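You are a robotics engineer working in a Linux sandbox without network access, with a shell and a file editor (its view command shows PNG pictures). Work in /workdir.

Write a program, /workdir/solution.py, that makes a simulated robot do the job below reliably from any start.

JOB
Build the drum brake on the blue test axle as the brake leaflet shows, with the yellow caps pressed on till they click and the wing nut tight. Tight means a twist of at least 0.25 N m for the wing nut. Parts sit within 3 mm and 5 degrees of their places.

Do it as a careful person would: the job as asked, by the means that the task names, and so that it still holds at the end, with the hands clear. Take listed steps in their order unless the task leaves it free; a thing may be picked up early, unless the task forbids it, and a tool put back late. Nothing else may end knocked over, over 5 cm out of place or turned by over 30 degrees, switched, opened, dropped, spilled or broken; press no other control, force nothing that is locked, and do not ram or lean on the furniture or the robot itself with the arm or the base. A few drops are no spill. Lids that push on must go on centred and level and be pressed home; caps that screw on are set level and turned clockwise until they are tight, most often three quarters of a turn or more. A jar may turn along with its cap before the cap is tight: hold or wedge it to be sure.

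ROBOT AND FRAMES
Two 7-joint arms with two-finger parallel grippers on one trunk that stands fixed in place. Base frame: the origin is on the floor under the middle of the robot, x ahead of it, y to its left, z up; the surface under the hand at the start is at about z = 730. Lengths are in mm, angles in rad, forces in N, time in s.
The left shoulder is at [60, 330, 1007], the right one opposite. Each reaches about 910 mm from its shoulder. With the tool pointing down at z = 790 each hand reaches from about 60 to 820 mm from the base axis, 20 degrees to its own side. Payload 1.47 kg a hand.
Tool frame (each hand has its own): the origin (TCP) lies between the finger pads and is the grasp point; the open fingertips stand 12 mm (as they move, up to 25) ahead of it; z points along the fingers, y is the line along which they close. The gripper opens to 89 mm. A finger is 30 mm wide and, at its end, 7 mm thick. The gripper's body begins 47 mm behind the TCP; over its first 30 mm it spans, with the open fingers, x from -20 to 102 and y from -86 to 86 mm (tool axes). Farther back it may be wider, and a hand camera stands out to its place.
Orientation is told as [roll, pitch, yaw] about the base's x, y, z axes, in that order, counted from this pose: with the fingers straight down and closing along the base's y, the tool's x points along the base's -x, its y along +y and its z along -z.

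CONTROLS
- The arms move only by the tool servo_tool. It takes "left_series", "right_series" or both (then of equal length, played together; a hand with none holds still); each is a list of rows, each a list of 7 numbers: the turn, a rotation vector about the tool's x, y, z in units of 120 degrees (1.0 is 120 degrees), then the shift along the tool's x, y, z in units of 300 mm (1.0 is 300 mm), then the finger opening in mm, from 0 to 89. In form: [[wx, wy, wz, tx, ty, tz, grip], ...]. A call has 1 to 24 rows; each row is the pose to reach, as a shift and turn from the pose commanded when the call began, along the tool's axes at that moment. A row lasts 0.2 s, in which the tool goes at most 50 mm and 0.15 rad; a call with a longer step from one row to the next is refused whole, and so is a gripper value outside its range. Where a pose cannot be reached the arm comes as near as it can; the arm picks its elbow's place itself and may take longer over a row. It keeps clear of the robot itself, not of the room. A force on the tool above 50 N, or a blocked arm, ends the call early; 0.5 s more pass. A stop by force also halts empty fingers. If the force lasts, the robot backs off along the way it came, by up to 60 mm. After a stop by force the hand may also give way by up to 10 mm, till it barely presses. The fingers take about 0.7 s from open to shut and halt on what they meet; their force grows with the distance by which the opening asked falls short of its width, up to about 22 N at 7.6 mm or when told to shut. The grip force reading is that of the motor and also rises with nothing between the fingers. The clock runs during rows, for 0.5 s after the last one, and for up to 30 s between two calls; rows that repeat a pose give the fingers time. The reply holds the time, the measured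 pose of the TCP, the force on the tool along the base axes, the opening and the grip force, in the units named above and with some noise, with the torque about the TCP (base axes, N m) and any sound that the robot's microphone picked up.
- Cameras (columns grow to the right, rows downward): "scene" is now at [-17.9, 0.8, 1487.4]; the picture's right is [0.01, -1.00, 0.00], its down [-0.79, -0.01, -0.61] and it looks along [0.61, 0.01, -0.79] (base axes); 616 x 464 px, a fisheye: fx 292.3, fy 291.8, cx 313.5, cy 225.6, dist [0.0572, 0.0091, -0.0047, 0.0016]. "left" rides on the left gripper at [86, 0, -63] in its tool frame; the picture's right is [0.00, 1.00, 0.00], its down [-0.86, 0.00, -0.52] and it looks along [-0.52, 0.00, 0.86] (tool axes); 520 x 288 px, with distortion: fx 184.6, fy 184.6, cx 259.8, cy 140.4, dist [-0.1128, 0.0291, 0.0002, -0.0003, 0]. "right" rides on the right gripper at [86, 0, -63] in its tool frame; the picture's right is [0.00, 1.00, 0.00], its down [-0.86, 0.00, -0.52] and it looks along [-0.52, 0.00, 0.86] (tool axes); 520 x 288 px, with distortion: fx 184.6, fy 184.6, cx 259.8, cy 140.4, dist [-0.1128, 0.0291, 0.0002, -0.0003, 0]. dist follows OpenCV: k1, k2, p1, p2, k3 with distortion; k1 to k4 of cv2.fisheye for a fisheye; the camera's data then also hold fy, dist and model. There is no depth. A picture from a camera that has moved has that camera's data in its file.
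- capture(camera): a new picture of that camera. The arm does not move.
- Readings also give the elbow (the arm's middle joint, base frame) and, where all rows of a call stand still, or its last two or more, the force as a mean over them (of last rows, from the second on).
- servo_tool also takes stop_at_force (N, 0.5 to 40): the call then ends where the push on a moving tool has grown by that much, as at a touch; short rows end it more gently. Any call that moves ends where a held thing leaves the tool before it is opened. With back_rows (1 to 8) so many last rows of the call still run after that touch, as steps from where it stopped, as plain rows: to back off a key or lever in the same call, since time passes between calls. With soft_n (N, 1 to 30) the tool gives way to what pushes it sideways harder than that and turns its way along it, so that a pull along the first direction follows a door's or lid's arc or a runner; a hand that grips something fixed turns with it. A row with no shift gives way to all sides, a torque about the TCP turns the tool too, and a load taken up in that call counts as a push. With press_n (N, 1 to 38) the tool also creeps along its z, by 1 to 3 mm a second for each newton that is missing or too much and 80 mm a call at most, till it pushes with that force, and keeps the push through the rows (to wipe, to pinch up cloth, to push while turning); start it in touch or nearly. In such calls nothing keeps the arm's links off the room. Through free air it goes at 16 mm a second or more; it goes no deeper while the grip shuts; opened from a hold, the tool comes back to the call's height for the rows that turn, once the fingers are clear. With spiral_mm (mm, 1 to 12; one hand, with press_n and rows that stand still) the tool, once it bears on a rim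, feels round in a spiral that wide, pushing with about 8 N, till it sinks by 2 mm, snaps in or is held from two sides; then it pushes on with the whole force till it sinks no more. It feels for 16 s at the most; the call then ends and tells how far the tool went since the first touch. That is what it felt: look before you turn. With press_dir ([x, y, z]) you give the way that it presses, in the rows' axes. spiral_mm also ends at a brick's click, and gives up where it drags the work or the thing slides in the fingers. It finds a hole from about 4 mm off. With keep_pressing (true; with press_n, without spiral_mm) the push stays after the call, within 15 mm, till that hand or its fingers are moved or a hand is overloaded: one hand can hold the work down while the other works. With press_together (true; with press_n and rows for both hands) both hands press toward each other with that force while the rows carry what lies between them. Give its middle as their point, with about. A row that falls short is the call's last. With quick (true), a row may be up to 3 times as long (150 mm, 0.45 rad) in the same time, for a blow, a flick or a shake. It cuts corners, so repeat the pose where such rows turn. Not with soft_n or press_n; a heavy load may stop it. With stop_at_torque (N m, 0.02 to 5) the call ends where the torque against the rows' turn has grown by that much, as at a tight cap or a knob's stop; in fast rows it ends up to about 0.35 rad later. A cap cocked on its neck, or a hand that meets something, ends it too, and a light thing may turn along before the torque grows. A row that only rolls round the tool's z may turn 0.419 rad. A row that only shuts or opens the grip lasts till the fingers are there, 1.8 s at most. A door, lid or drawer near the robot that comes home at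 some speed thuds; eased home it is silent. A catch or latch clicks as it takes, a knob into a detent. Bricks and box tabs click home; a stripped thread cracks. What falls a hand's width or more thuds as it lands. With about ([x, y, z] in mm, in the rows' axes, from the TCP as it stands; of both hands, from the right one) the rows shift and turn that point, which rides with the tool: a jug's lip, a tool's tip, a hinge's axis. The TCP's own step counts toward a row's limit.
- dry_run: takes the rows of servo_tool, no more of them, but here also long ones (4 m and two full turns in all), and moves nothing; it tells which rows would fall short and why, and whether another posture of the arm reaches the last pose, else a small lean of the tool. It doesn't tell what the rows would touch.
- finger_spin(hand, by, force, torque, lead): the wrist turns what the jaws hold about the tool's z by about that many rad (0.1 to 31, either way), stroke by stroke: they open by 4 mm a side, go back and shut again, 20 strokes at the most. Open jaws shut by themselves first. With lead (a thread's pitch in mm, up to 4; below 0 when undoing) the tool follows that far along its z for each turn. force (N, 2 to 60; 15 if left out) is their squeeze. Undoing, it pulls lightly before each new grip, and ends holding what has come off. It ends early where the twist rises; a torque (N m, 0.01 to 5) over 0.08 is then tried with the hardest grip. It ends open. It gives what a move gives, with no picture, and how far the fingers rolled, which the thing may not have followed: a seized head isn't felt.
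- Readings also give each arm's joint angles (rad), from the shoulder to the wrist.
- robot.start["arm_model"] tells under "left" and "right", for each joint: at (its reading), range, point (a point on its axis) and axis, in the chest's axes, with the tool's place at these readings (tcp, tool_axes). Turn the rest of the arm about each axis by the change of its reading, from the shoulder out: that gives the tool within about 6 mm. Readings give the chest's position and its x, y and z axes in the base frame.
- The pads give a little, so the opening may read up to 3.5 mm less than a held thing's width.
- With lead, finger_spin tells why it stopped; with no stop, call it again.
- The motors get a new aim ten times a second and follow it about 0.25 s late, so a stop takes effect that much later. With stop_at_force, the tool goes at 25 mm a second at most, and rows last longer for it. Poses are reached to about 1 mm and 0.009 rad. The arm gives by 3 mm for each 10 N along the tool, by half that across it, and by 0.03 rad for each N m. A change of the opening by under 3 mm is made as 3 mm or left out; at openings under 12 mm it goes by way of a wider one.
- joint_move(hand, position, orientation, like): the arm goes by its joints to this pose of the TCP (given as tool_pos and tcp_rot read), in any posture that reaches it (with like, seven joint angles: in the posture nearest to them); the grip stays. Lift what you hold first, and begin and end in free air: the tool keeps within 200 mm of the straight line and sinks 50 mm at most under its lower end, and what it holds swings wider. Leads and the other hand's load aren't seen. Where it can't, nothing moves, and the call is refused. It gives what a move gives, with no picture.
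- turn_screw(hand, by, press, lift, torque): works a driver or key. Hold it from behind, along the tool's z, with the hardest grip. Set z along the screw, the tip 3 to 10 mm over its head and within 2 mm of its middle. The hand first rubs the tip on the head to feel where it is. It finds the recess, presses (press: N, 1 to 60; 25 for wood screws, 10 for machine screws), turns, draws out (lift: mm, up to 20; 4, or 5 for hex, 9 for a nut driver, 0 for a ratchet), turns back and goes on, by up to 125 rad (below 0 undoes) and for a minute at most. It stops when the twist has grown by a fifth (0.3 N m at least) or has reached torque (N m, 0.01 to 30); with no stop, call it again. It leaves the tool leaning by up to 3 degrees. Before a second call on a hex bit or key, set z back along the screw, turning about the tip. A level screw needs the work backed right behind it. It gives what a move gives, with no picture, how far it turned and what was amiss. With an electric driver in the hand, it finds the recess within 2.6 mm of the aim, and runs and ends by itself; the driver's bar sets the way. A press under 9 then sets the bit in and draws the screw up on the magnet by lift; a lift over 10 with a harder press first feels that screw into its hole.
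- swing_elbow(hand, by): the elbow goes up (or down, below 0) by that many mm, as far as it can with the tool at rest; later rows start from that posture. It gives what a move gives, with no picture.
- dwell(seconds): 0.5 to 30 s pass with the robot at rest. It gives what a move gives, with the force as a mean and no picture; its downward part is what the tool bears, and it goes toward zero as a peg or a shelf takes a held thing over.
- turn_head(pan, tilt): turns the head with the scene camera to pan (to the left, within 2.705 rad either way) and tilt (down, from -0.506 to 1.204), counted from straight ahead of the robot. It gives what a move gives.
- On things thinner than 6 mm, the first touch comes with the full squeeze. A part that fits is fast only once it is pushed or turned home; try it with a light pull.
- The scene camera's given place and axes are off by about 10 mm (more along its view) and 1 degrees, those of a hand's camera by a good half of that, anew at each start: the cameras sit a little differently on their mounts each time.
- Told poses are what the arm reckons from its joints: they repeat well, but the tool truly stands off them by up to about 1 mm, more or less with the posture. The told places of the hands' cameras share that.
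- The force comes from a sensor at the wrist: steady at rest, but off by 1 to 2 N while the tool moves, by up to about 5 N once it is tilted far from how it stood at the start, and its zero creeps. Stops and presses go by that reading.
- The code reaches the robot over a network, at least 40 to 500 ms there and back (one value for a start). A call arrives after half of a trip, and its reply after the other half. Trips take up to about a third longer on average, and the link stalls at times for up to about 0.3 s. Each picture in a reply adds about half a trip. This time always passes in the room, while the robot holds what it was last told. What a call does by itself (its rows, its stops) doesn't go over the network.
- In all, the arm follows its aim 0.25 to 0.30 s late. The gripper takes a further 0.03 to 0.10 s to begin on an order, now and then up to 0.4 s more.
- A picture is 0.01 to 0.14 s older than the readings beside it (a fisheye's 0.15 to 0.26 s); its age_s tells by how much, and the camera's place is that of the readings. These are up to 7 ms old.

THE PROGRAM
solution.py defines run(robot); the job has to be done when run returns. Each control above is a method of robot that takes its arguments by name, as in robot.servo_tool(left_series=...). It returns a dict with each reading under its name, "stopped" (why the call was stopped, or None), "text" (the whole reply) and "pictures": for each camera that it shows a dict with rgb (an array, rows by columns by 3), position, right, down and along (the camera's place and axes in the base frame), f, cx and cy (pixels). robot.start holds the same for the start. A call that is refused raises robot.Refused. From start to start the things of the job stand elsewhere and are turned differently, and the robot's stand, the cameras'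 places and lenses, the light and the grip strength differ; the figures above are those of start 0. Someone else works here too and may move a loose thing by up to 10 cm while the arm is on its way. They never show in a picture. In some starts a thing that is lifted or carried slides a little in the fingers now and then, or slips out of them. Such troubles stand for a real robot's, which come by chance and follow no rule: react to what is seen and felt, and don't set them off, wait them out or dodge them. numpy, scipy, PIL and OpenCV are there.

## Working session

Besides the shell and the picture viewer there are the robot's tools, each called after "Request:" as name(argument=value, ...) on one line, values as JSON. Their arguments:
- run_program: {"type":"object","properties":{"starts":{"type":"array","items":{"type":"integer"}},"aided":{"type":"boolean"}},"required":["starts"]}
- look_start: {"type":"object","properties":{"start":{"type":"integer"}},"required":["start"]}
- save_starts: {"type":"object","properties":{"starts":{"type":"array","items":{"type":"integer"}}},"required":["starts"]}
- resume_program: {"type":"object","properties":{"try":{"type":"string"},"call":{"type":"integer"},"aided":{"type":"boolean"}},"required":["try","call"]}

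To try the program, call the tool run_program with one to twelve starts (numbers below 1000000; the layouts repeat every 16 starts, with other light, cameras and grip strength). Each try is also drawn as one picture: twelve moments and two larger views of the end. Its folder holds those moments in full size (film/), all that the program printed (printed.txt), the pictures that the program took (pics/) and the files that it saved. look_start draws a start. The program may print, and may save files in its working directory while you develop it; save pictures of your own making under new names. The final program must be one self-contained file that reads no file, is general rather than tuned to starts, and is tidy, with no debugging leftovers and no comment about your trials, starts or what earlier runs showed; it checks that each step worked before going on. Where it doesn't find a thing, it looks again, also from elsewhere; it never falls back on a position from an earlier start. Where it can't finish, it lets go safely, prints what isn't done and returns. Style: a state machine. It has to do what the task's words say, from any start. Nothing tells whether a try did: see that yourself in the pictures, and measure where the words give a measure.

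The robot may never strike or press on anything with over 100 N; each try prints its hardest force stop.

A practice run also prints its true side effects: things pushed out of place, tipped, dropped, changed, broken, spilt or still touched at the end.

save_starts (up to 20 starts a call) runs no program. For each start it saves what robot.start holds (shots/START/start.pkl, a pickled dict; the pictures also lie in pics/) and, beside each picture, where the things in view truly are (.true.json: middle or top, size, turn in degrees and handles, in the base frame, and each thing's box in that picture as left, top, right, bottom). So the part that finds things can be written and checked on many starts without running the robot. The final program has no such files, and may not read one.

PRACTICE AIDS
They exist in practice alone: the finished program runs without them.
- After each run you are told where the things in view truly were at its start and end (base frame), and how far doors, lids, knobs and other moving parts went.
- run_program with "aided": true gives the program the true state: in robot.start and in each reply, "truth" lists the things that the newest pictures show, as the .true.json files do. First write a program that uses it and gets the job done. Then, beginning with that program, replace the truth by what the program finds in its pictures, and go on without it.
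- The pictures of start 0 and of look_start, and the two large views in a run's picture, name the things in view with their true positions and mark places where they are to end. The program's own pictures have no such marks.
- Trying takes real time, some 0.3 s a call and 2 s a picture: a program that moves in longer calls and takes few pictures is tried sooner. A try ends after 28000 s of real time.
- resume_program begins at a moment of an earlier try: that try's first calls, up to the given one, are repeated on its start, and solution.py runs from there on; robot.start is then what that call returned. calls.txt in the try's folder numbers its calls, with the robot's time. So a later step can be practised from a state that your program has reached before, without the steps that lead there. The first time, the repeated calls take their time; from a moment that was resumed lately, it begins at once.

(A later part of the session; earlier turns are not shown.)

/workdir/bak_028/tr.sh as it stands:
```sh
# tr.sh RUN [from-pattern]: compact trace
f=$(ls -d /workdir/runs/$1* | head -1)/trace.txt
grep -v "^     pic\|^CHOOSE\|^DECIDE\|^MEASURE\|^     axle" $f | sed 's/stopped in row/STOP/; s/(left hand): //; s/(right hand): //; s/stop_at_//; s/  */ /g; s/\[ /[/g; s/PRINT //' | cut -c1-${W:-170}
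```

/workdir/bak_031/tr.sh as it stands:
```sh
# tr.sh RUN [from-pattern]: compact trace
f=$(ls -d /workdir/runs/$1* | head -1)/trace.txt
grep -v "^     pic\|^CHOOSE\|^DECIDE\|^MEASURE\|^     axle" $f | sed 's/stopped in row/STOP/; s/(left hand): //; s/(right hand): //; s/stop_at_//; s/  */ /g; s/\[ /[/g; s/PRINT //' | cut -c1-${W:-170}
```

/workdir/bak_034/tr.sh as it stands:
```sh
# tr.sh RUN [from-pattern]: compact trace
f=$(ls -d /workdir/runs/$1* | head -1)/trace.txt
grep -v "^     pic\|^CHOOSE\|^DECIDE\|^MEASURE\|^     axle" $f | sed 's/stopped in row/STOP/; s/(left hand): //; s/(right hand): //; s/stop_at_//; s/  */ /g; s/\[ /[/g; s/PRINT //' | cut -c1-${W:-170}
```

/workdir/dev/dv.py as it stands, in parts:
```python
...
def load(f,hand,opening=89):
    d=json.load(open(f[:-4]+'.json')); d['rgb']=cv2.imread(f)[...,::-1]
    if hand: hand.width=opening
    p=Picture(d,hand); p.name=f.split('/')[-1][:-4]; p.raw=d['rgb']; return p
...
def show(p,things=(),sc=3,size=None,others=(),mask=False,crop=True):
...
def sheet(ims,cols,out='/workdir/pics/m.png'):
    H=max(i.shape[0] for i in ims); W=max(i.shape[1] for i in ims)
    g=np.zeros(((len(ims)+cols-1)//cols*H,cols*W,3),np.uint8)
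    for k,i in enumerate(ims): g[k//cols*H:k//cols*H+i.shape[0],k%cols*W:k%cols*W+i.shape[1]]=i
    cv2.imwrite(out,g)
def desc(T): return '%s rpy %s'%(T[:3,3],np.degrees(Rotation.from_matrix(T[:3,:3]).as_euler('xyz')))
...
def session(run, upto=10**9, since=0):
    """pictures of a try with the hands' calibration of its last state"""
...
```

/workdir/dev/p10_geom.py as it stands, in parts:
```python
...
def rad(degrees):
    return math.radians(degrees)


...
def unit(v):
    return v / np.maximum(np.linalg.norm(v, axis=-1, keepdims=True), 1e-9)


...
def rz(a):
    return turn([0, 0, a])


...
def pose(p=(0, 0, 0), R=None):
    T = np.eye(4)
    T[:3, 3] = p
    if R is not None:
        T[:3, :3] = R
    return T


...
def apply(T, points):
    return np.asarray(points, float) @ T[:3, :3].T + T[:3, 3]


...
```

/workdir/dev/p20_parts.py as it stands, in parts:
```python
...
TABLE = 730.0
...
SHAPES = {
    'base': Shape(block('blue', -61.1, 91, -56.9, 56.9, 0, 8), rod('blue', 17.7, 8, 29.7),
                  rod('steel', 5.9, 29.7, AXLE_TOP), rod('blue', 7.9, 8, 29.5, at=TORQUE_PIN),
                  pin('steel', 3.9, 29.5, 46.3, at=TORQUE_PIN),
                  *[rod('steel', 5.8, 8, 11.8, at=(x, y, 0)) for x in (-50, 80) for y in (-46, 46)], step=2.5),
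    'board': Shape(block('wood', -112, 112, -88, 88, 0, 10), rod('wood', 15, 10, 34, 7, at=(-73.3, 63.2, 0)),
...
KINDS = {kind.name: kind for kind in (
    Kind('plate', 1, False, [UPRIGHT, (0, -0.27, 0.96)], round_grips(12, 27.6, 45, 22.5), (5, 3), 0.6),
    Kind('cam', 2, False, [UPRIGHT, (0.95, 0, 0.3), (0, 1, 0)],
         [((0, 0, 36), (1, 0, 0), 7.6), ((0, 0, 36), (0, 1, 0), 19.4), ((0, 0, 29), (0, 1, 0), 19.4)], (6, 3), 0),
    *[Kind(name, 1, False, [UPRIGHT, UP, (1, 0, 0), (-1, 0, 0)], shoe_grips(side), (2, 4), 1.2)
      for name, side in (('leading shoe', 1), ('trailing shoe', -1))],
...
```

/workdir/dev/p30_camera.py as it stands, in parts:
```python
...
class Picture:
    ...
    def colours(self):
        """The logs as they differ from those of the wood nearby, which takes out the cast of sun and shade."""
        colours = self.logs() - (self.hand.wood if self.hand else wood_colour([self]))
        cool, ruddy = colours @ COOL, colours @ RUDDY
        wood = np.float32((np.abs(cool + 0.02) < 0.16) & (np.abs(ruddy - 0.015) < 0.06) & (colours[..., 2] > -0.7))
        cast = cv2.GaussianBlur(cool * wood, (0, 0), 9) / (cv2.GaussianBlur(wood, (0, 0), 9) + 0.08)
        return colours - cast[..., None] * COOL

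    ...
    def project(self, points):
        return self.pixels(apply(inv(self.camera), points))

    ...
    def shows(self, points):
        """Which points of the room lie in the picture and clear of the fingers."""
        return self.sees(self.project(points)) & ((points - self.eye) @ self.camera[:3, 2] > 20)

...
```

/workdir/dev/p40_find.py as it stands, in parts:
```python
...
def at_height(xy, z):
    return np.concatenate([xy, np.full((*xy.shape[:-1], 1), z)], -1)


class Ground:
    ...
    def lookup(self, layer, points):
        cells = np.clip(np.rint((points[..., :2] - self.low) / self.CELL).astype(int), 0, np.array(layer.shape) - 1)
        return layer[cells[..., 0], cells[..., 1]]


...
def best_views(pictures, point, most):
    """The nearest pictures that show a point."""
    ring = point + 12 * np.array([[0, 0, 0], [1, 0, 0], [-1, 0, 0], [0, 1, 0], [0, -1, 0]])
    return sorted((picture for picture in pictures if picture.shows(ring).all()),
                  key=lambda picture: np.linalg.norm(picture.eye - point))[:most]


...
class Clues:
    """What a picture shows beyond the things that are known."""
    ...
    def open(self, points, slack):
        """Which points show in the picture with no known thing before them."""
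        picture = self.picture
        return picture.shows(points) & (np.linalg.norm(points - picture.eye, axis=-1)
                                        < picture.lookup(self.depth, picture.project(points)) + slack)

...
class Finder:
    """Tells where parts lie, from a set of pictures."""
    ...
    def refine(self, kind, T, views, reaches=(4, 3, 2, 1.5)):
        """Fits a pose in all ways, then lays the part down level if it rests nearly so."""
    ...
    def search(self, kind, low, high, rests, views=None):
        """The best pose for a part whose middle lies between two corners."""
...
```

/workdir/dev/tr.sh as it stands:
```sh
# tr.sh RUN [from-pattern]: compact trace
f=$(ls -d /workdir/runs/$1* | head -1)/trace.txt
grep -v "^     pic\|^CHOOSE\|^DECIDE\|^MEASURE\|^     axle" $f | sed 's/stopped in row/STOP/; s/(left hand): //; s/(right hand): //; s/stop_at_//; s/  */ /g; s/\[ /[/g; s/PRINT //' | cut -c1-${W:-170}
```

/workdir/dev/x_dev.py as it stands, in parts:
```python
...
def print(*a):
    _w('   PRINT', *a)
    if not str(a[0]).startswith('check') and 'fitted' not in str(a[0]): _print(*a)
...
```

```bash
cd /workdir/dev && grep "cloud" /workdir/runs/036_start326/trace.txt | cut -c1-170 | head -40; sed -n 248,266p p40_find.py; cat > t25.py <<'E'
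from dv import *
S,H,P,g=session('036_start326',283,222)
V=[p for p in P if p.number<=233][:3]; W=[p for p in P if p.number>274][:3]
def at(call): return [s for s in S if s['call']==call][-1]
a=[s for s in S if s['state']=='decide' and s['call']>222][0]; T=a['parts'][0][1]
b=[s for s in S if s['state']=='check'][0]; U=b['parts'][0][1]
sh=SHAPES['plate']
sheet([show(p,[(sh,T)],size=(420,400)) for p in V]+[show(p,[(sh,U)],size=(420,400)) for p in W],3)
things=[(SHAPES['base'],a['axle'])]
for views,T0 in ((V,T),(W,U)):
    F=Finder(views,things,g)
    for d in (0,-45):
        f=F.refine(KINDS['plate'],T0@pose(R=rz(rad(d))),views); print(d,f.score,f.match,desc(f.T))
    t=time.time(); m=apply(T0,sh.middle); f=F.search(KINDS['plate'],m-7,m+7,KINDS['plate'].rests[:1],views); print('search',f.score,f.match,desc(f.T),time.time()-t)
E
timeout 300 python3 t25.py
```

```text
     cloud 15988 [ 527. -271.  749.] plate 5341 0.10; plate 2741 0.11 [ 572.6 -286.9  759. ][164.2  -0.9  -3.2]
     cloud 10254 [329. 297. 750.] plate 32453 0.49; plate 21152 0.29 [325.3 298.4 729.3][ -0.    0.  146.1]
     cloud 5592 [520. 365. 751.] drum 20047 0.75 [523.5 366.8 730.6][-0.   0.  36.6]
     cloud 2927 [227. 345. 750.] plate 1872 0.20; plate 1677 0.17 [251.8 298.7 729. ][  -0.    -0.  -138.2]
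     cloud 15988 [ 527. -271.  749.] trailing shoe 2472 0.10; trailing shoe 2450 0.09; leading shoe 2395 0.09 [ 407.  -269.7  783.6][  51.2  -83.9 -158. ]
     cloud 2927 [227. 345. 750.] leading shoe 2296 0.27; trailing shoe 2257 0.28; trailing shoe -530 0.18 [216.9 362.9 786. ][145.1  81.  144.7]
     cloud 1948 [325. -65. 748.] trailing shoe 11572 0.72; leading shoe 9411 0.62 [341.  -37.9 730.3][ 0.   0.  59.8]
     cloud 1186 [ 331. -164.  747.] leading shoe 11570 0.71; trailing shoe 8567 0.59; nut 1817 0.47 [ 328.2 -189.5  730. ][ 0.  -0.  82.1]
     cloud 422 [229. 117. 751.] cam 233 0.26; link 181 0.26 [224.  100.6 734.5][-76.6  15.   -3.1]
     cloud 345 [317.  59. 741.] spring 2117 0.62; spring 2103 0.61 [314.5  57.6 734. ][ 0.   0.  72.5]
     cloud 282 [523.  13. 752.] washer 1484 0.67 [523.7  11.7 748.4][ 0.   0.  14.3]
     cloud 237 [505. 268. 754.] sleeve 1418 0.82; cam 1180 0.54; nut 1007 0.46 [504.6 265.9 729.6][-0.   0.  17.7]
     cloud 236 [384. 107. 741.] spring 1862 0.65; spring 1649 0.60 [390.2 106.5 739. ][ -0.1  13.4 173. ]
     cloud 221 [230.  -2. 746.] link -294 0.19 [227.2  -4.1 735.6][-47.5   1.5  91.3]
     cloud 178 [724.   5. 747.] leading shoe 1077 0.29; trailing shoe 837 0.26; cam 541 0.21 [716.9   2.5 790.9][ 86.6  85.7 164.1]
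     cloud 177 [521. -51. 753.] link 1260 0.71; cam 686 0.33; nut 313 0.31 [521.8 -51.2 747.8][ 0.   0.  88.5]
     cloud 166 [ 455. -213.  743.] cap 851 0.77; cap 833 0.58; washer 88 0.32 [ 454.6 -213.7  729.9][-0.   0.  -0.2]
     cloud 163 [473. 101. 750.] nut 2018 0.65; nut 1233 0.53; cam 644 0.40 [473.  102.8 737.4][ 0.  0. 81.]
     cloud 157 [579. -94. 750.] cap 827 0.73; cap 779 0.53 [577.8 -94.1 740.7][-0.   0.   0.1]
     cloud 140 [486. 167. 759.] cam 1281 0.59; sleeve 144 0.32; sleeve 88 0.28 [486.7 167.6 738.3][-0.   0.  99.4]
     cloud 84 [367. 305. 738.] cap 260 0.53; cap 244 0.53; washer 48 0.36 [368.2 300.3 735.3][ -6.3  59.8 104.8]
     cloud 77 [312. 377. 738.] cam 617 0.38; sleeve 445 0.35; nut 353 0.38 [317.9 345.3 753. ][-174.8   62.3  -73.1]
        level = self.judge(kind, T, views, others)
        return level if level.score > free.score - 0.06 * abs(free.score) else free

    def tip(self, kind, T, views):
        """Tips a rough pose for as long as that fits better, as the part may lean on something."""
        shape = kind.shape
        R, middle = T[:3, :3], apply(T, shape.middle)
        angle = min(0.25, 5 / shape.radius)
        for _ in range(4):
            turns = [R] + [turn(sign * angle * axis) @ R for axis in np.eye(3) for sign in (-1, 1)]
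            places = middle + np.mgrid[-3:3.1:1.5, -3:3.1:1.5, -3:3.1:1.5].reshape(3, -1).T
            scores = sum(self.clues(view).scan(shape, turns, places) for view in views)
            scores[1:] -= 0.02 * abs(scores.max())
            best, place = np.unravel_index(scores.argmax(), scores.shape)
            R, middle = turns[best], places[place]
            if best == 0:
                break
        return pose(middle - R @ shape.middle, R)

0 36326.79088351974 0.563487780845122 [325.37 298.67 730.28] rpy [ -0.    -0.   146.74]
-45 41064.196838675234 0.7162598118701019 [325.33 298.65 730.17] rpy [  0.    -0.   100.52]
search 40922.766189943155 0.7191723319003701 [325.38 298.64 729.54] rpy [  0.   -0.  100.5] 1.3008091449737549
0 29423.146970687387 0.5947766818774339 [459.94 148.94 760.55] rpy [  0.     0.   -91.47]
-45 34592.692336644235 0.7037369429526364 [459.89 148.9  760.28] rpy [  -0.      0.   -135.69]
search 34636.653014962874 0.7041903184250544 [459.9  148.91 759.99] rpy [  -0.      0.   -135.68] 1.075791597366333
```

View /workdir/pics/m.png

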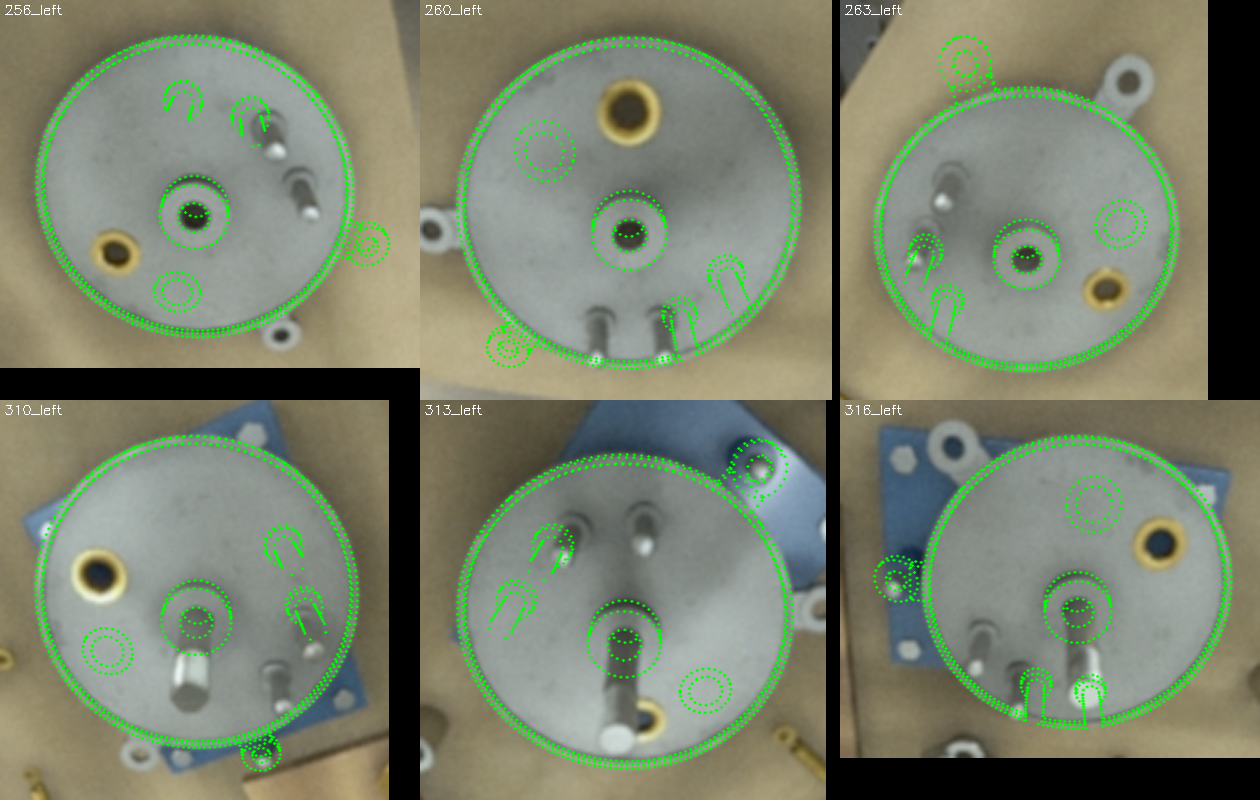

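```bash
cd /workdir/dev && cat > t25.py <<'E'
from dv import *
S,H,P,g=session('036_start326',105,0)
V=best_views(P,np.array([527,-271,730.]),4)+best_views(P,np.array([227,345,730.]),2)
ims=[]
for p in V:
    c=Clues(p,[(SHAPES['base'],S[-1]['axle'])],g); im=p.raw[...,::-1].copy(); m=im.copy(); m[c.odd[...,0]]=(255,0,255); m[c.murky]//=2
    ims+=[cv2.resize(np.vstack([im,m]),None,fx=0.8,fy=0.8)]
sheet(ims,3)
E
timeout 300 python3 t25.py; W=190 sh tr.sh 036_start332 | grep -v "^ cloud\|swing_elbow\|joint_move\|^ #" | cut -c1-170 | head -90
```

```text
FIND_BASE #0 t0 cpu0 
SURVEY #6 t10 cpu0 
INSPECT #112 t158 cpu93 nut 
 near nut score 2110 match 0.68 moved 1.5 [573.3 -45.4 737.7][0. 0. 122.1]
 plan right cost 1.67 w 22.8 open 36.8 32.8 fall 0.0 tool [5.8 -1.7 28. ][0. 0. -16.] goal [443.8 86. 730. ][0. 0. 152.1]
PICK #121 t204 cpu103 nut [0.17 0.33 0.27]
 held w 21.6 grasp err [0.02 -0.11 0.34 -0.01 0. -0. ]
EXTRACT #139 t241 cpu104 nut 
SET_DOWN #140 t243 cpu104 nut 
 check held nut [0.49 371.55] 0 [0.52 0.39 0.36 0.42 0.48] [-0.07 -0.1 0.06 0. -0.01 -0.01]
INSPECT #150 t260 cpu104 plate 
 near plate score 44965 match 0.88 moved 0.8 [436.4 236. 730.3][0. -0. -107.6]
 plan left cost 0.32 w 27.6 open 41.6 37.6 fall 1.6 tool [0. 0. 31.9][0. 0. -112.5] goal None
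PICK #173 t299 cpu106 plate [0.25 0.61 0.41]
 held w 25.9 grasp err [0.13 -0.1 0.23 -0. -0. 0. ]
EXTRACT #191 t325 cpu106 plate 
INSERT #191 t325 cpu106 plate 
 check held plate [0.71 2483.32] 0 [0.84 0.59 0.45 0.44 0.51 0.69 0.69 0.69 0.67] [0.24 -0.51 -0.2 0. 0. -0. ]
INSPECT #204 t354 cpu107 plate 
 near plate score 36567 match 0.86 moved 0.8 [559.6 0.6 760.9][0. 0. -90.2]
CHECK #213 t372 cpu108 plate 
 check plate [0.16 0.29 0.54 -0. -0. -0. ]
 plate fitted
INSPECT #213 t372 cpu108 cam 
 near cam score 1004 match 0.49 moved 45.8 [391.6 11.5 732.5][17.2 -0.6 140.4]
 plan left cost 0.41 w 7.6 open 21.6 17.6 fall 0.0 tool [0. 0. 54.9][0. 0. 90.] goal None
PICK #232 t401 cpu110 cam [0.15 0.56 0.54]
 pick: the fingers stopped at 0.0 mm
RECOVER #249 t426 cpu110 cam [0.03 0.37 0.59]
INSPECT #254 t436 cpu110 cam 
 near cam score 1107 match 0.52 moved 9.9 [389.7 9.7 732.7][-12.6 15.1 9.8]
 plan left cost 0.96 w 7.6 open 21.6 17.6 fall 0.0 tool [0. 0. 54.9][0. 0. -90.] goal None
PICK #273 t466 cpu113 cam [0.4 0.5 0.23]
INSPECT #283 t479 cpu113 cam 
 near cam score 1007 match 0.52 moved 1.1 [389.1 9.2 732.6][-13. 16. 10.]
 plan left cost 0.99 w 7.6 open 21.6 17.6 fall 0.0 tool [0. 0. 54.9][0. 0. -90.] goal None
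PICK #302 t510 cpu116 cam [0.48 0.5 0.14]
 pick: the fingers stopped at 0.0 mm
RECOVER #319 t536 cpu116 cam [0.54 0.31 0.07]
INSPECT #324 t548 cpu116 cam 
 near cam score 1072 match 0.50 moved 17.5 [382.9 9.4 731.7][7.9 15.5 75.5]
 plan right cost 0.88 w 7.6 open 21.6 17.6 fall 0.0 tool [0. 0. 54.9][0. 0. 90.] goal None
PICK #347 t588 cpu119 cam [0.16 0.56 0.53]
 pick: the fingers stopped at 0.0 mm
RECOVER #364 t612 cpu119 cam [0.38 0.6 0.51]
INSPECT #368 t622 cpu119 cam 
 near cam score 1079 match 0.48 moved 15.5 [386.4 6.2 730.2][10.5 6.7 141.2]
 plan right cost 0.96 w 7.6 open 21.6 17.6 fall 0.0 tool [0. 0. 54.9][0. 0. 90.] goal None
PICK #387 t650 cpu122 cam [0.42 0.52 0.22]
 pick: the fingers stopped at 0.0 mm
RECOVER #406 t678 cpu122 cam [0.52 0.44 0.36]
INSPECT #410 t686 cpu122 cam 
 near cam score 1128 match 0.50 moved 14.9 [387.3 9.4 729.2][-1.4 1.8 37.3]
 plan right cost 0.54 w 7.6 open 21.6 17.6 fall 0.0 tool [0. 0. 54.9][0. 0. -90.] goal None
PICK #435 t727 cpu124 cam [0.61 0.45 0.01]
INSPECT #445 t738 cpu125 cam 
 near cam score 969 match 0.45 moved 15.9 [388.6 5.2 732.3][7.5 10.8 130. ]
 plan right cost 1.33 w 7.6 open 21.6 17.6 fall 0.0 tool [0. 3.7 54.5][0. 11.2 90. ] goal None
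PICK #464 t767 cpu127 cam [0.92 0.39 -0.3 ]
INSPECT #474 t778 cpu127 cam 
 near cam score 980 match 0.44 moved 1.3 [389.7 5.3 731.1][6.5 11.4 131.7]
 plan right cost 1.36 w 7.6 open 21.6 17.6 fall 0.0 tool [0. 3.7 54.5][0. 11.2 90. ] goal None
PICK #494 t814 cpu130 cam [1.02 0.41 -0.41]
INSPECT #504 t825 cpu130 cam 
 near cam score 973 match 0.43 moved 0.6 [390.2 5.2 731.1][6.3 12. 132.5]
 plan right cost 1.38 w 7.6 open 21.6 17.6 fall 0.0 tool [0. 3.7 54.5][0. 11.2 90. ] goal None
PICK #524 t860 cpu133 cam [1.16 0.44 -0.56]
INSPECT #534 t871 cpu133 cam 
 near cam score 993 match 0.43 moved 0.4 [390.5 5.4 731.2][6. 12. 133.4]
 plan right cost 1.39 w 7.6 open 21.6 17.6 fall 0.0 tool [0. 3.7 54.5][0. 11.2 90. ] goal None
PICK #555 t908 cpu135 cam [1.04 0.41 -0.42]
 pick: the fingers stopped at 0.0 mm
RECOVER #572 t932 cpu135 cam [1.25 0.31 -0.37]
INSPECT #577 t942 cpu136 cam 
 near cam score 934 match 0.46 moved 20.2 [390.9 8.4 731.9][0. 0. 50.6]
 plan right cost 0.59 w 7.6 open 21.6 17.6 fall 0.0 tool [0. 0. 54.9][0. 0. -90.] goal None
PICK #598 t979 cpu138 cam [0.42 0.46 0.23]
INSPECT #608 t990 cpu139 cam 
 near cam score 882 match 0.43 moved 1.1 [391.4 8.9 730.1][0. 0. 48.7]
 plan right cost 0.60 w 7.6 open 21.6 17.6 fall 0.0 tool [0. 0. 54.9][0. 0. -90.] goal None
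PICK #628 t1025 cpu141 cam [0.23 0.49 0.45]
INSPECT #638 t1036 cpu141 cam 
 near cam score 1047 match 0.47 moved 7.6 [391.6 3.6 730.5][-10.1 5.4 26. ]
 plan right cost 0.94 w 7.6 open 21.6 17.6 fall 0.0 tool [0. 0. 54.9][0. 0. -90.] goal None
PICK #659 t1072 cpu143 cam [0.21 0.5 0.48]
INSPECT #669 t1084 cpu143 cam 
 near cam score 970 match 0.46 moved 1.3 [390.8 4.2 730.9][-8.1 6.2 28.5]
 plan right cost 0.93 w 7.6 open 21.6 17.6 fall 0.0 tool [0. 0. 54.9][0. 0. -90.] goal None
PICK #690 t1120 cpu146 cam [0.19 0.5 0.5 ]
INSPECT #700 t1132 cpu146 cam 
```

View /workdir/pics/m.png

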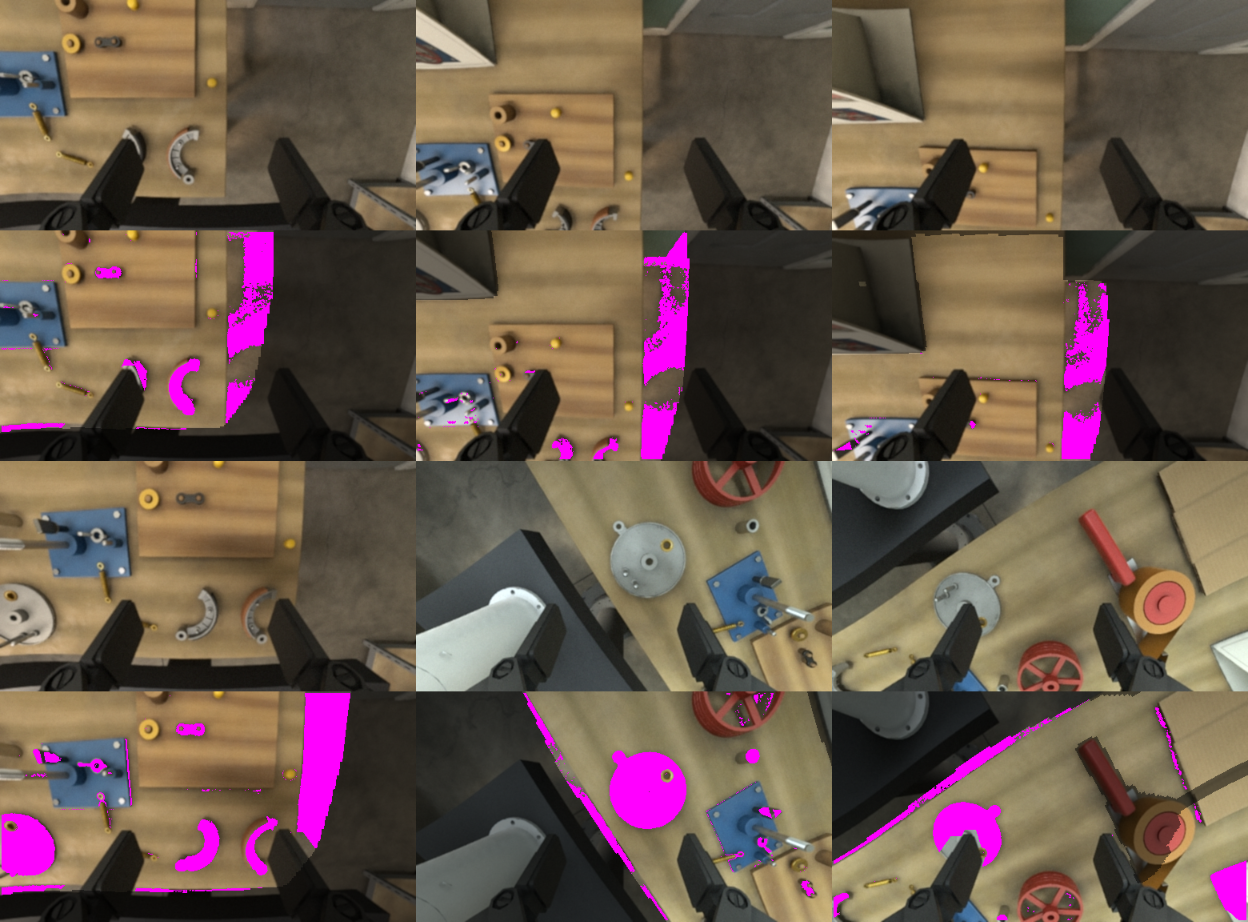

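```bash
cd /workdir/dev && grep "cloud" /workdir/runs/036_start332/trace.txt | cut -c1-170 | head -30; cat > t26.py <<'E'
from dv import *
runs=sorted(glob.glob('/workdir/runs/03[456]_start*'))
out={}
for d in runs:
    run=d.split('/')[-1]
    St=pickle.load(open(d+'/states.pkl','rb'))['states']; c=[s for s in St if s['state']=='choose'][0]
    S,H,P,g=session(run,c['call'])
    pts=at_height(g.xy,TABLE); cols=[]
    for p in P:
        shown=p.shows(pts)&(unit(p.eye-pts)[...,2]>0.6)
        col=p.lookup(p.colours(),p.project(pts)).astype(np.float16); col[~shown]=np.nan; cols.append(col)
    out[run]=(np.array(cols),g.table,g.heights,c['axle'])
pickle.dump(out,open('/tmp/ortho.pkl','wb'))
E
timeout 550 python3 t26.py; cat > t27.py <<'E'
from dv import *
import warnings; warnings.simplefilter('ignore')
O=pickle.load(open('/tmp/ortho.pkl','rb')); ims=[]
for run,(cols,table,h,A) in O.items():
    m=np.nan_to_num(np.nanmedian(cols.astype(np.float32),0),nan=-3)
    rgb=np.exp(np.dstack([m[...,2]+m[...,1]-0.45,m[...,2],m[...,2]+m[...,0]+0.25]))*130
    im=np.clip(rgb,0,255).astype(np.uint8); e=table^ndimage.binary_erosion(table); im[e]=(0,255,0)
    im=np.ascontiguousarray(im[::-1,::-1]); cv2.putText(im,run[-3:],(2,12),0,0.45,(255,255,255)); ims.append(im)
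sheet(ims,5)
E
timeout 200 python3 t27.py
```

```text
     cloud 9550 [440. 231. 749.] plate 42202 0.82 [435.9 236.1 729.9][   0.    -0.  -107.4]
     cloud 5390 [608. 166. 751.] drum 18432 0.68 [608.2 170.  730.6][ 0.   0.  14.2]
     cloud 1950 [ 469. -204.  748.] trailing shoe 11590 0.77; leading shoe 8606 0.58 [ 496.4 -189.7  731.4][-0.   0.  28.7]
     cloud 1706 [ 454. -343.  749.] leading shoe 11504 0.71; trailing shoe 8600 0.60 [ 471.1 -319.4  729.3][  -0.    -0.  -131.4]
     cloud 344 [430. -66. 740.] spring 2475 0.74; spring 2449 0.73 [428.3 -67.  734.4][  -0.     0.  -130.4]
     cloud 300 [ 549. -191.  747.] spring 2012 0.62; spring 2007 0.61 [ 548.5 -194.7  744.3][  0.   -0.  100.7]
     cloud 235 [ 623. -131.  751.] washer 1507 0.68 [ 623.2 -132.   749. ][0. 0. 0.]
     cloud 225 [393.  17. 752.] cam 1142 0.54; cam 1119 0.51; nut 687 0.43 [406.6  18.2 770.4][172.2  35.6  -9.2]
     cloud 180 [ 563. -371.  743.] cap 885 0.80; cap 828 0.58; washer 189 0.39 [ 563.  -372.3  729.6][-0.   0.  -0.2]
     cloud 178 [ 628. -196.  752.] link 1246 0.70; cam 714 0.33; sleeve 536 0.38 [ 629.3 -194.5  747.3][ 0. -0. 95.]
     cloud 144 [573. -46. 751.] nut 1882 0.62; nut 884 0.47; cam 786 0.42 [572.8 -46.4 737. ][  0.   -0.  121.6]
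     cloud 127 [664. -22. 740.] cap 518 0.45; cap 486 0.42; washer -208 0.33 [667.9 -23.  729. ][-0.   0.  -0.4]
     cloud 114 [720.  28. 753.] cam 1073 0.61; sleeve 329 0.42; cam 275 0.40 [717.8  27.5 733. ][ 0.  -0.  93.9]
     cloud 740 [604. 179. 748.] sleeve 216 0.23 [649.3 183.8 760.9][ -16.4   72.4 -100.9]
     cloud 114 [720.  28. 753.] sleeve 329 0.42; sleeve -53 0.31 [727.3  26.8 732.4][ -3.8 -17.9   3.6]
```

View /workdir/pics/m.png

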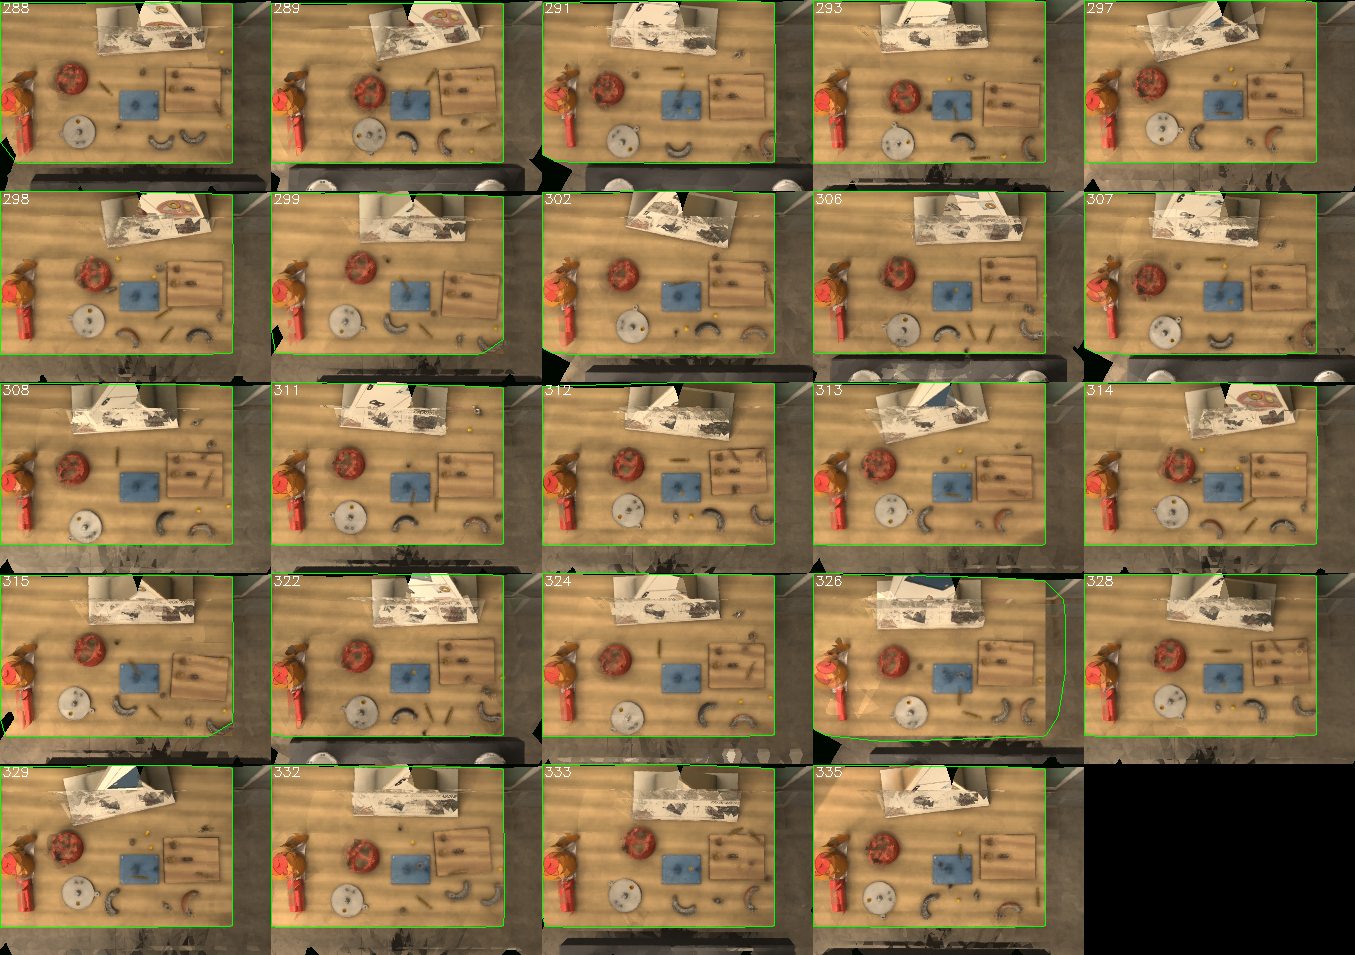

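```bash
cd /workdir/dev && cat > t27.py <<'E'
from dv import *
import warnings; warnings.simplefilter('ignore')
O=pickle.load(open('/tmp/ortho.pkl','rb')); ims=[]
for run,(cols,table,h,A) in O.items():
    c=cols.astype(np.float32); seen=np.isfinite(c[...,0]).sum(0)
    wood=(np.hypot(c[...,0]-0.02,c[...,1])<0.11)&(c[...,2]>-0.9); fr=wood.sum(0)/np.maximum(seen,1)
    m=np.nanmedian(c,0)
    fl=m[40:150,18:34].reshape(-1,3); tb=m[30:150,39:44].reshape(-1,3)
    print(run,'floor',np.nanmedian(fl,0),'frac %.2f max %.2f'%(fr[40:150,18:34].mean(),np.percentile(fr[40:150,18:34],95)),'table',np.nanmedian(tb,0),'frac %.2f'%np.median(fr[30:150,39:44]))
    if run[-3:] in ('326','335','297','315'):
        ims.append(cv2.resize(cv2.applyColorMap((fr*255).astype(np.uint8)[::-1,::-1],cv2.COLORMAP_JET),None,fx=1.6,fy=1.6))
        ims.append(cv2.resize(cv2.applyColorMap(np.ascontiguousarray(np.clip(np.nan_to_num(m[...,2],nan=-2)*128+192,0,255).astype(np.uint8)[::-1,::-1]),cv2.COLORMAP_JET),None,fx=1.6,fy=1.6))
sheet(ims[0::2]+ims[1::2],4)
E
timeout 200 python3 t27.py
```

```text
034_start288 floor [-0.08  0.17 -0.68] frac 0.00 max 0.00 table [ 0.   -0.   -0.13] frac 1.00
034_start289 floor [-0.09  0.19 -0.48] frac 0.00 max 0.00 table [ 0.   -0.   -0.08] frac 1.00
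034_start291 floor [-0.09  0.18 -0.6 ] frac 0.00 max 0.00 table [ 0.    0.   -0.07] frac 1.00
034_start293 floor [-0.09  0.19 -0.5 ] frac 0.00 max 0.00 table [ 0.    0.   -0.17] frac 1.00
034_start297 floor [-0.08  0.18 -0.53] frac 0.00 max 0.00 table [ 0.   -0.   -0.05] frac 1.00
034_start298 floor [-0.08  0.18 -0.47] frac 0.00 max 0.00 table [ 0.   -0.   -0.03] frac 1.00
034_start299 floor [-0.08  0.17 -0.59] frac 0.00 max 0.00 table [ 0.   0.  -0.1] frac 1.00
034_start302 floor [-0.08  0.18 -0.47] frac 0.00 max 0.00 table [ 0.01 -0.   -0.12] frac 1.00
035_start306 floor [-0.09  0.19 -0.53] frac 0.00 max 0.00 table [ 0.01  0.   -0.11] frac 1.00
035_start307 floor [-0.09  0.19 -0.51] frac 0.00 max 0.00 table [ 0.   -0.   -0.12] frac 1.00
035_start308 floor [-0.1   0.19 -0.41] frac 0.00 max 0.00 table [ 0.   -0.   -0.04] frac 1.00
035_start311 floor [-0.09  0.19 -0.48] frac 0.00 max 0.00 table [ 0.   -0.   -0.05] frac 1.00
035_start312 floor [-0.1   0.19 -0.46] frac 0.00 max 0.00 table [ 0.   -0.   -0.09] frac 1.00
035_start313 floor [-0.07  0.18 -0.53] frac 0.01 max 0.00 table [ 0.02  0.   -0.03] frac 1.00
035_start314 floor [-0.09  0.18 -0.47] frac 0.00 max 0.00 table [ 0. -0. -0.] frac 1.00
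035_start315 floor [-0.07  0.17 -0.49] frac 0.00 max 0.00 table [ 0.    0.   -0.12] frac 1.00
036_start322 floor [-0.09  0.19 -0.53] frac 0.00 max 0.00 table [ 0.01  0.   -0.16] frac 1.00
036_start324 floor [-0.08  0.17 -0.58] frac 0.00 max 0.00 table [-0.   -0.   -0.09] frac 1.00
036_start326 floor [-0.06  0.15 -0.44] frac 0.31 max 0.67 table [ 0.   -0.01 -0.02] frac 1.00
036_start328 floor [-0.09  0.18 -0.52] frac 0.00 max 0.00 table [ 0.   -0.   -0.14] frac 1.00
036_start329 floor [-0.09  0.18 -0.58] frac 0.00 max 0.00 table [ 0.   -0.   -0.08] frac 1.00
036_start332 floor [-0.08  0.17 -0.55] frac 0.00 max 0.00 table [-0.   -0.   -0.09] frac 1.00
036_start333 floor [-0.09  0.18 -0.63] frac 0.00 max 0.00 table [ 0.   -0.   -0.13] frac 1.00
036_start335 floor [-0.09  0.19 -0.39] frac 0.00 max 0.00 table [ 0.   -0.   -0.02] frac 1.00
```

View /workdir/pics/m.png

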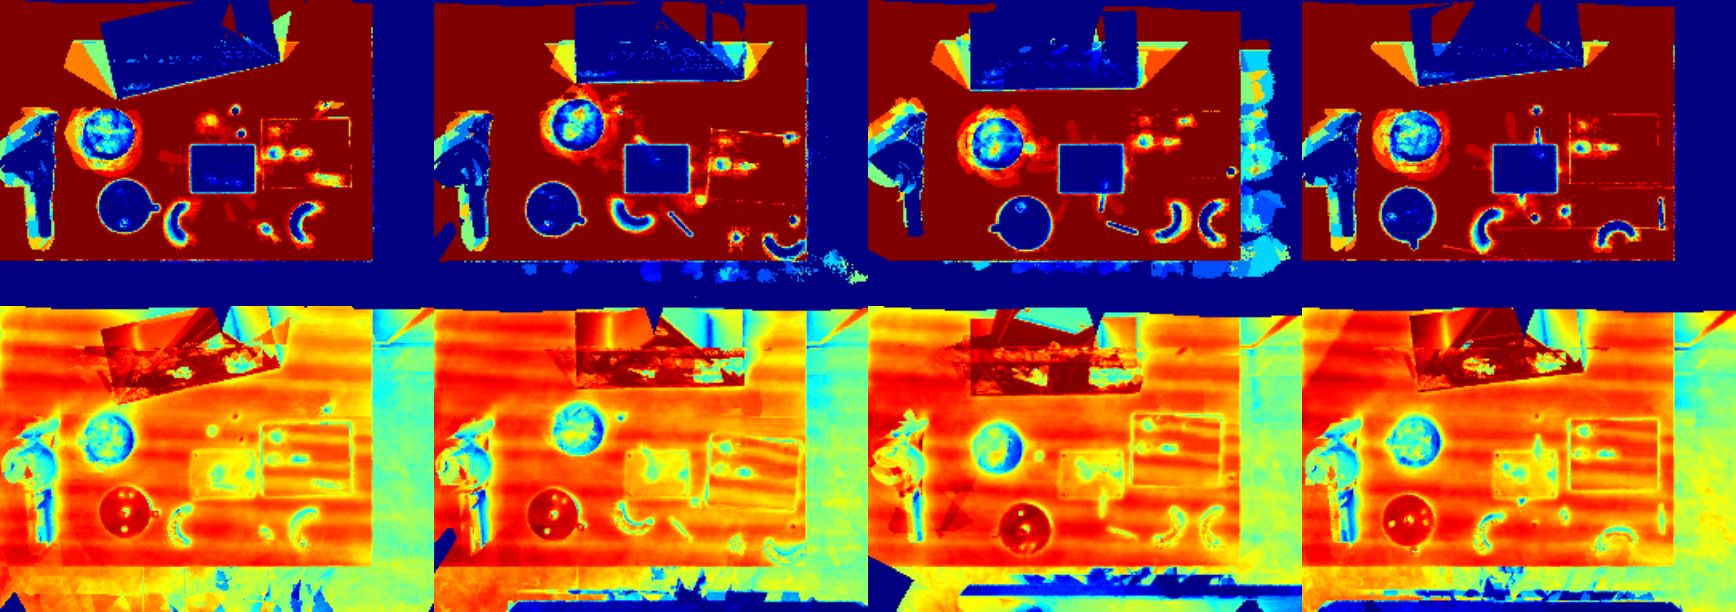

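```bash
cd /workdir/dev && W=190 sh tr.sh 036_start324 | grep -v "^ cloud\|swing_elbow\|joint_move\|^ #\|check held\|^EXTRACT" | cut -c1-150 | awk '/spring/{f=1} f' | head -130
```

```text
INSPECT #380 t572 cpu63 spring 
 near spring score 3152 match 0.83 moved 1.1 [731.2 75.9 735.8][-0. 0. -2.2]
 plan left cost 1.67 w 9.4 open 23.4 19.4 fall 0.0 tool [-14. 0. 21.3][0. 0. 180.] goal [581.2 145.2 734.6][-0. 0. -2.2]
PICK #391 t592 cpu65 spring [-0.24 0.73 0.57]
 held w 10.1 grasp err [-0.07 -0. 0.18 0. -0. -0.01]
SET_DOWN #410 t616 cpu65 spring 
INSPECT #420 t630 cpu66 spring 
 near spring score 3218 match 0.85 moved 1.4 [582.8 146.1 735.5][-0. 0. -2.8]
 plan left cost 1.73 w 79 open 89.0 89.0 fall 10.5 tool [0. 0. 12.3][0. 0. -90.] goal None
 posts [array([32.33, -21.96]), array([-34.96, -20.75])]
PICK #439 t658 cpu69 spring [0.37 0.69 0.24]
 held w 79.2 grasp err [-0.26 -0.02 -0.25 -0. -0. -0. ]
INSERT #456 t681 cpu70 spring 
DROP_ON #459 t685 cpu70 spring 
 check tamp 0.6477899373358014 [-1. 0.4 3.6]
INSPECT #468 t701 cpu70 spring 
 near spring score 1597 match 0.85 moved 1.3 [588.7 2.9 780.1][0. -0. 88.7]
CHECK #477 t715 cpu72 spring 
 check spring [-0.51 0.39 0.64 0. 0. 3.13]
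 spring fitted
INSPECT #477 t715 cpu72 spring 
 near spring score 2965 match 0.84 moved 1.3 [640.6 -284.7 745.8][-0. 0. -26.1]
 plan right cost 1.76 w 79 open 89.0 89.0 fall 10.5 tool [0. 0. 12.3][0. 0. 90.] goal None
 posts [array([33.5 , 21.64]), array([-34.24, 22.8 ])]
PICK #499 t750 cpu75 spring [0.34 0.8 0.28]
 pick: the fingers stopped at 66.7 mm
RECOVER #516 t773 cpu75 spring [0.17 0.66 -0.1 ]
INSPECT #521 t785 cpu76 spring 
 near spring score -2284 match 0.11 moved 1.3 [640.6 -284.1 743.6][-0. 0. -25.5]
SEARCH #530 t800 cpu77 spring 
INSPECT #548 t828 cpu79 spring 
 near spring score 2988 match 0.83 moved 0.5 [696.2 -278.1 746.1][-0. 0. -27.3]
 plan right cost 1.91 w 79 open 89.0 89.0 fall 10.5 tool [0. 0. 12.3][0. 0. -90.] goal None
 posts [array([33.52, 21.64]), array([-34.13, 22.86])]
PICK #568 t860 cpu82 spring [0.26 0.82 0.41]
 held w 79.2 grasp err [0.47 -0.06 -0.63 -0. -0. -0.01]
INSERT #587 t884 cpu82 spring 
DROP_ON #590 t889 cpu82 spring 
 check tamp 0.5860937338932217 [-1.3 -0.2 3.3]
INSPECT #602 t909 cpu82 spring 
 near spring score 1730 match 0.75 moved 6.7 [625.7 1.1 780.5][-0. 0. -92.]
MAKE_ROOM #611 t923 cpu91 spring 
INSPECT #611 t923 cpu91 spring 
 near spring score 1735 match 0.74 moved 1.0 [625.9 1.3 781.1][-0. -0. -91.3]
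MAKE_ROOM #620 t944 cpu98 spring 
TAKE_BACK #620 t944 cpu98 
 taking back: spring
INSPECT #620 t944 cpu98 spring 
 near spring score 1436 match 0.74 moved 0.5 [588.1 2.1 780.2][-0. -0. -91.3]
MAKE_ROOM #629 t963 cpu103 spring 
INSPECT #629 t963 cpu103 spring 
 near spring score 1461 match 0.73 moved 2.1 [588.5 1.9 780.2][-0. -0. -90.3]
MAKE_ROOM #638 t984 cpu109 spring 
TAKE_BACK #638 t984 cpu109 
 taking back: trailing shoe
INSPECT #638 t984 cpu109 trailing shoe 
 near trailing shoe score 3631 match 0.88 moved 1.4 [610.3 1.3 765.6][-0. 0. -90.5]
 plan right cost 3.24 w 9.7 open 23.7 19.7 fall 0.0 tool [-50.1 -7.8 39.4][0. -33.7 90. ] goal [548.2 128. 730. ][-0. 0. -90.5]
PICK #647 t1003 cpu114 trailing shoe [0.38 0.77 0.32]
 held w 8.9 grasp err [0.33 0. 0.16 0. 0. 0. ]
SET_DOWN #667 t1040 cpu114 trailing shoe 
INSPECT #677 t1056 cpu115 spring 
 near spring score 2207 match 0.87 moved 17.3 [633.1 0.3 776. ][0.1 13.4 85.3]
MAKE_ROOM #686 t1070 cpu120 spring 
INSPECT #686 t1070 cpu120 spring 
 near spring score 2077 match 0.84 moved 0.7 [632.9 -0. 774.9][-0.2 13.5 84.9]
MAKE_ROOM #695 t1088 cpu124 spring 
INSPECT #695 t1088 cpu124 spring 
 near spring score 1986 match 0.79 moved 11.1 [586.5 5.2 769.5][0. -0. 95.6]
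MAKE_ROOM #704 t1107 cpu129 spring 
INSPECT #704 t1107 cpu129 spring 
 near spring score 2081 match 0.80 moved 0.8 [586.6 5.2 769.6][0. -0. 96.1]
MAKE_ROOM #713 t1126 cpu135 spring 
INSPECT #713 t1126 cpu135 spring 
 near spring score 2235 match 0.86 moved 1.0 [633.1 0. 775.1][3. 13.5 84.8]
MAKE_ROOM #722 t1144 cpu140 spring 
INSPECT #722 t1144 cpu140 spring 
 near spring score 2258 match 0.86 moved 1.6 [632.9 0.2 775.1][-5. 13.2 85.2]
MAKE_ROOM #731 t1162 cpu145 spring 
INSPECT #731 t1162 cpu145 spring 
 near spring score 2399 match 0.87 moved 1.7 [633.3 0.2 775.8][-4.5 13.4 85.2]
MAKE_ROOM #740 t1181 cpu150 spring 
INSPECT #740 t1181 cpu150 spring 
 near spring score 2001 match 0.79 moved 1.8 [586.7 5. 770.7][0. -0. 96.4]
MAKE_ROOM #749 t1199 cpu155 spring 
TAKE_BACK #749 t1199 cpu155 
 taking back: leading shoe
INSPECT #749 t1199 cpu155 leading shoe 
 near leading shoe score 5596 match 0.86 moved 1.1 [609.4 1.8 765.3][0. -0. -91.3]
 plan right cost 3.77 w 9.7 open 23.7 19.7 fall 0.0 tool [50.1 -7.8 39.4][0. 33.7 -90. ] goal [485.1 -117.6 730. ][-0. 0. -91.3]
PICK #758 t1217 cpu162 leading shoe [0.73 0.34 -0.12]
 held w 8.9 grasp err [-0.34 0. 0.18 0. 0. 0. ]
SET_DOWN #785 t1262 cpu163 leading shoe 
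INSPECT #795 t1280 cpu163 spring 
 near spring score 1817 match 0.71 moved 16.7 [636.3 7.7 770.4][-49.7 -1.8 -102. ]
MAKE_ROOM #804 t1294 cpu166 spring 
INSPECT #804 t1294 cpu166 spring 
 near spring score 1858 match 0.74 moved 8.1 [636.8 8. 771.4][44.4 -0.8 -101.7]
MAKE_ROOM #814 t1312 cpu171 spring 
INSPECT #814 t1312 cpu171 spring 
 near spring score 1819 match 0.73 moved 2.0 [636.6 8.1 770.7][51. -1.6 -101.6]
MAKE_ROOM #823 t1332 cpu174 spring 
INSPECT #823 t1332 cpu174 spring 
 near spring score 1837 match 0.74 moved 0.7 [636.7 7.9 770.6][55.1 -1.4 -101.9]
MAKE_ROOM #832 t1348 cpu179 spring 
INSPECT #832 t1348 cpu179 spring 
 near spring score 2107 match 0.79 moved 6.0 [636.3 8.2 770.2][62.2 0.6 78. ]
MAKE_ROOM #842 t1368 cpu181 spring 
INSPECT #842 t1368 cpu181 spring 
 near spring score 1758 match 0.73 moved 1.3 [636.3 8.2 770. ][69.7 0. 78. ]
MAKE_ROOM #851 t1383 cpu183 spring 
INSPECT #851 t1383 cpu183 spring 
 near spring score 2619 match 0.83 moved 1.7 [586.1 5.3 770.4][0. -0. 97.1]
MAKE_ROOM #861 t1401 cpu190 spring 
INSPECT #861 t1401 cpu190 spring 
 near spring score 2561 match 0.83 moved 0.6 [585.7 5.2 769.4][0. -0. 97.4]
 plan right cost 5.14 w 79 open 83 89.0 fall 0.7 tool [0. -5.5 15.5][0. 22.5 90. ] goal [477.2 57.2 734.6][0. 0. 97.4]
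PICK #870 t1421 cpu197 spring [0.38 0.42 0.15]
 held w 79.2 grasp err [0.12 -0.02 0.58 0. 0. -0. ]
SET_DOWN #889 t1450 cpu197 spring 
INSPECT #899 t1465 cpu197 spring 
 near spring score 1939 match 0.77 moved 0.8 [636.3 7.7 770.1][73.4 -0. 77.8]
MAKE_ROOM #908 t1477 cpu199 spring 
TAKE_BACK #908 t1477 cpu200 
 taking back: cam
INSPECT #908 t1477 cpu200 cam 
 near cam score 499 match 0.79 moved 2.2 [565.2 0.9 746. ][-1.6 0.4 -90.9]
 plan right cost 0.86 w 7.6 open 21.6 17.6 fall 0.0 tool [0. 0. 54.9][0. 0. -90.] goal [489.2 -46.8 730. ][-0. 0. -90.9]
PICK #917 t1495 cpu203 cam [0.58 0.6 -0.04]
 held w 7.9 grasp err [0.74 0. -0.85 0. 0. 0. ]
```

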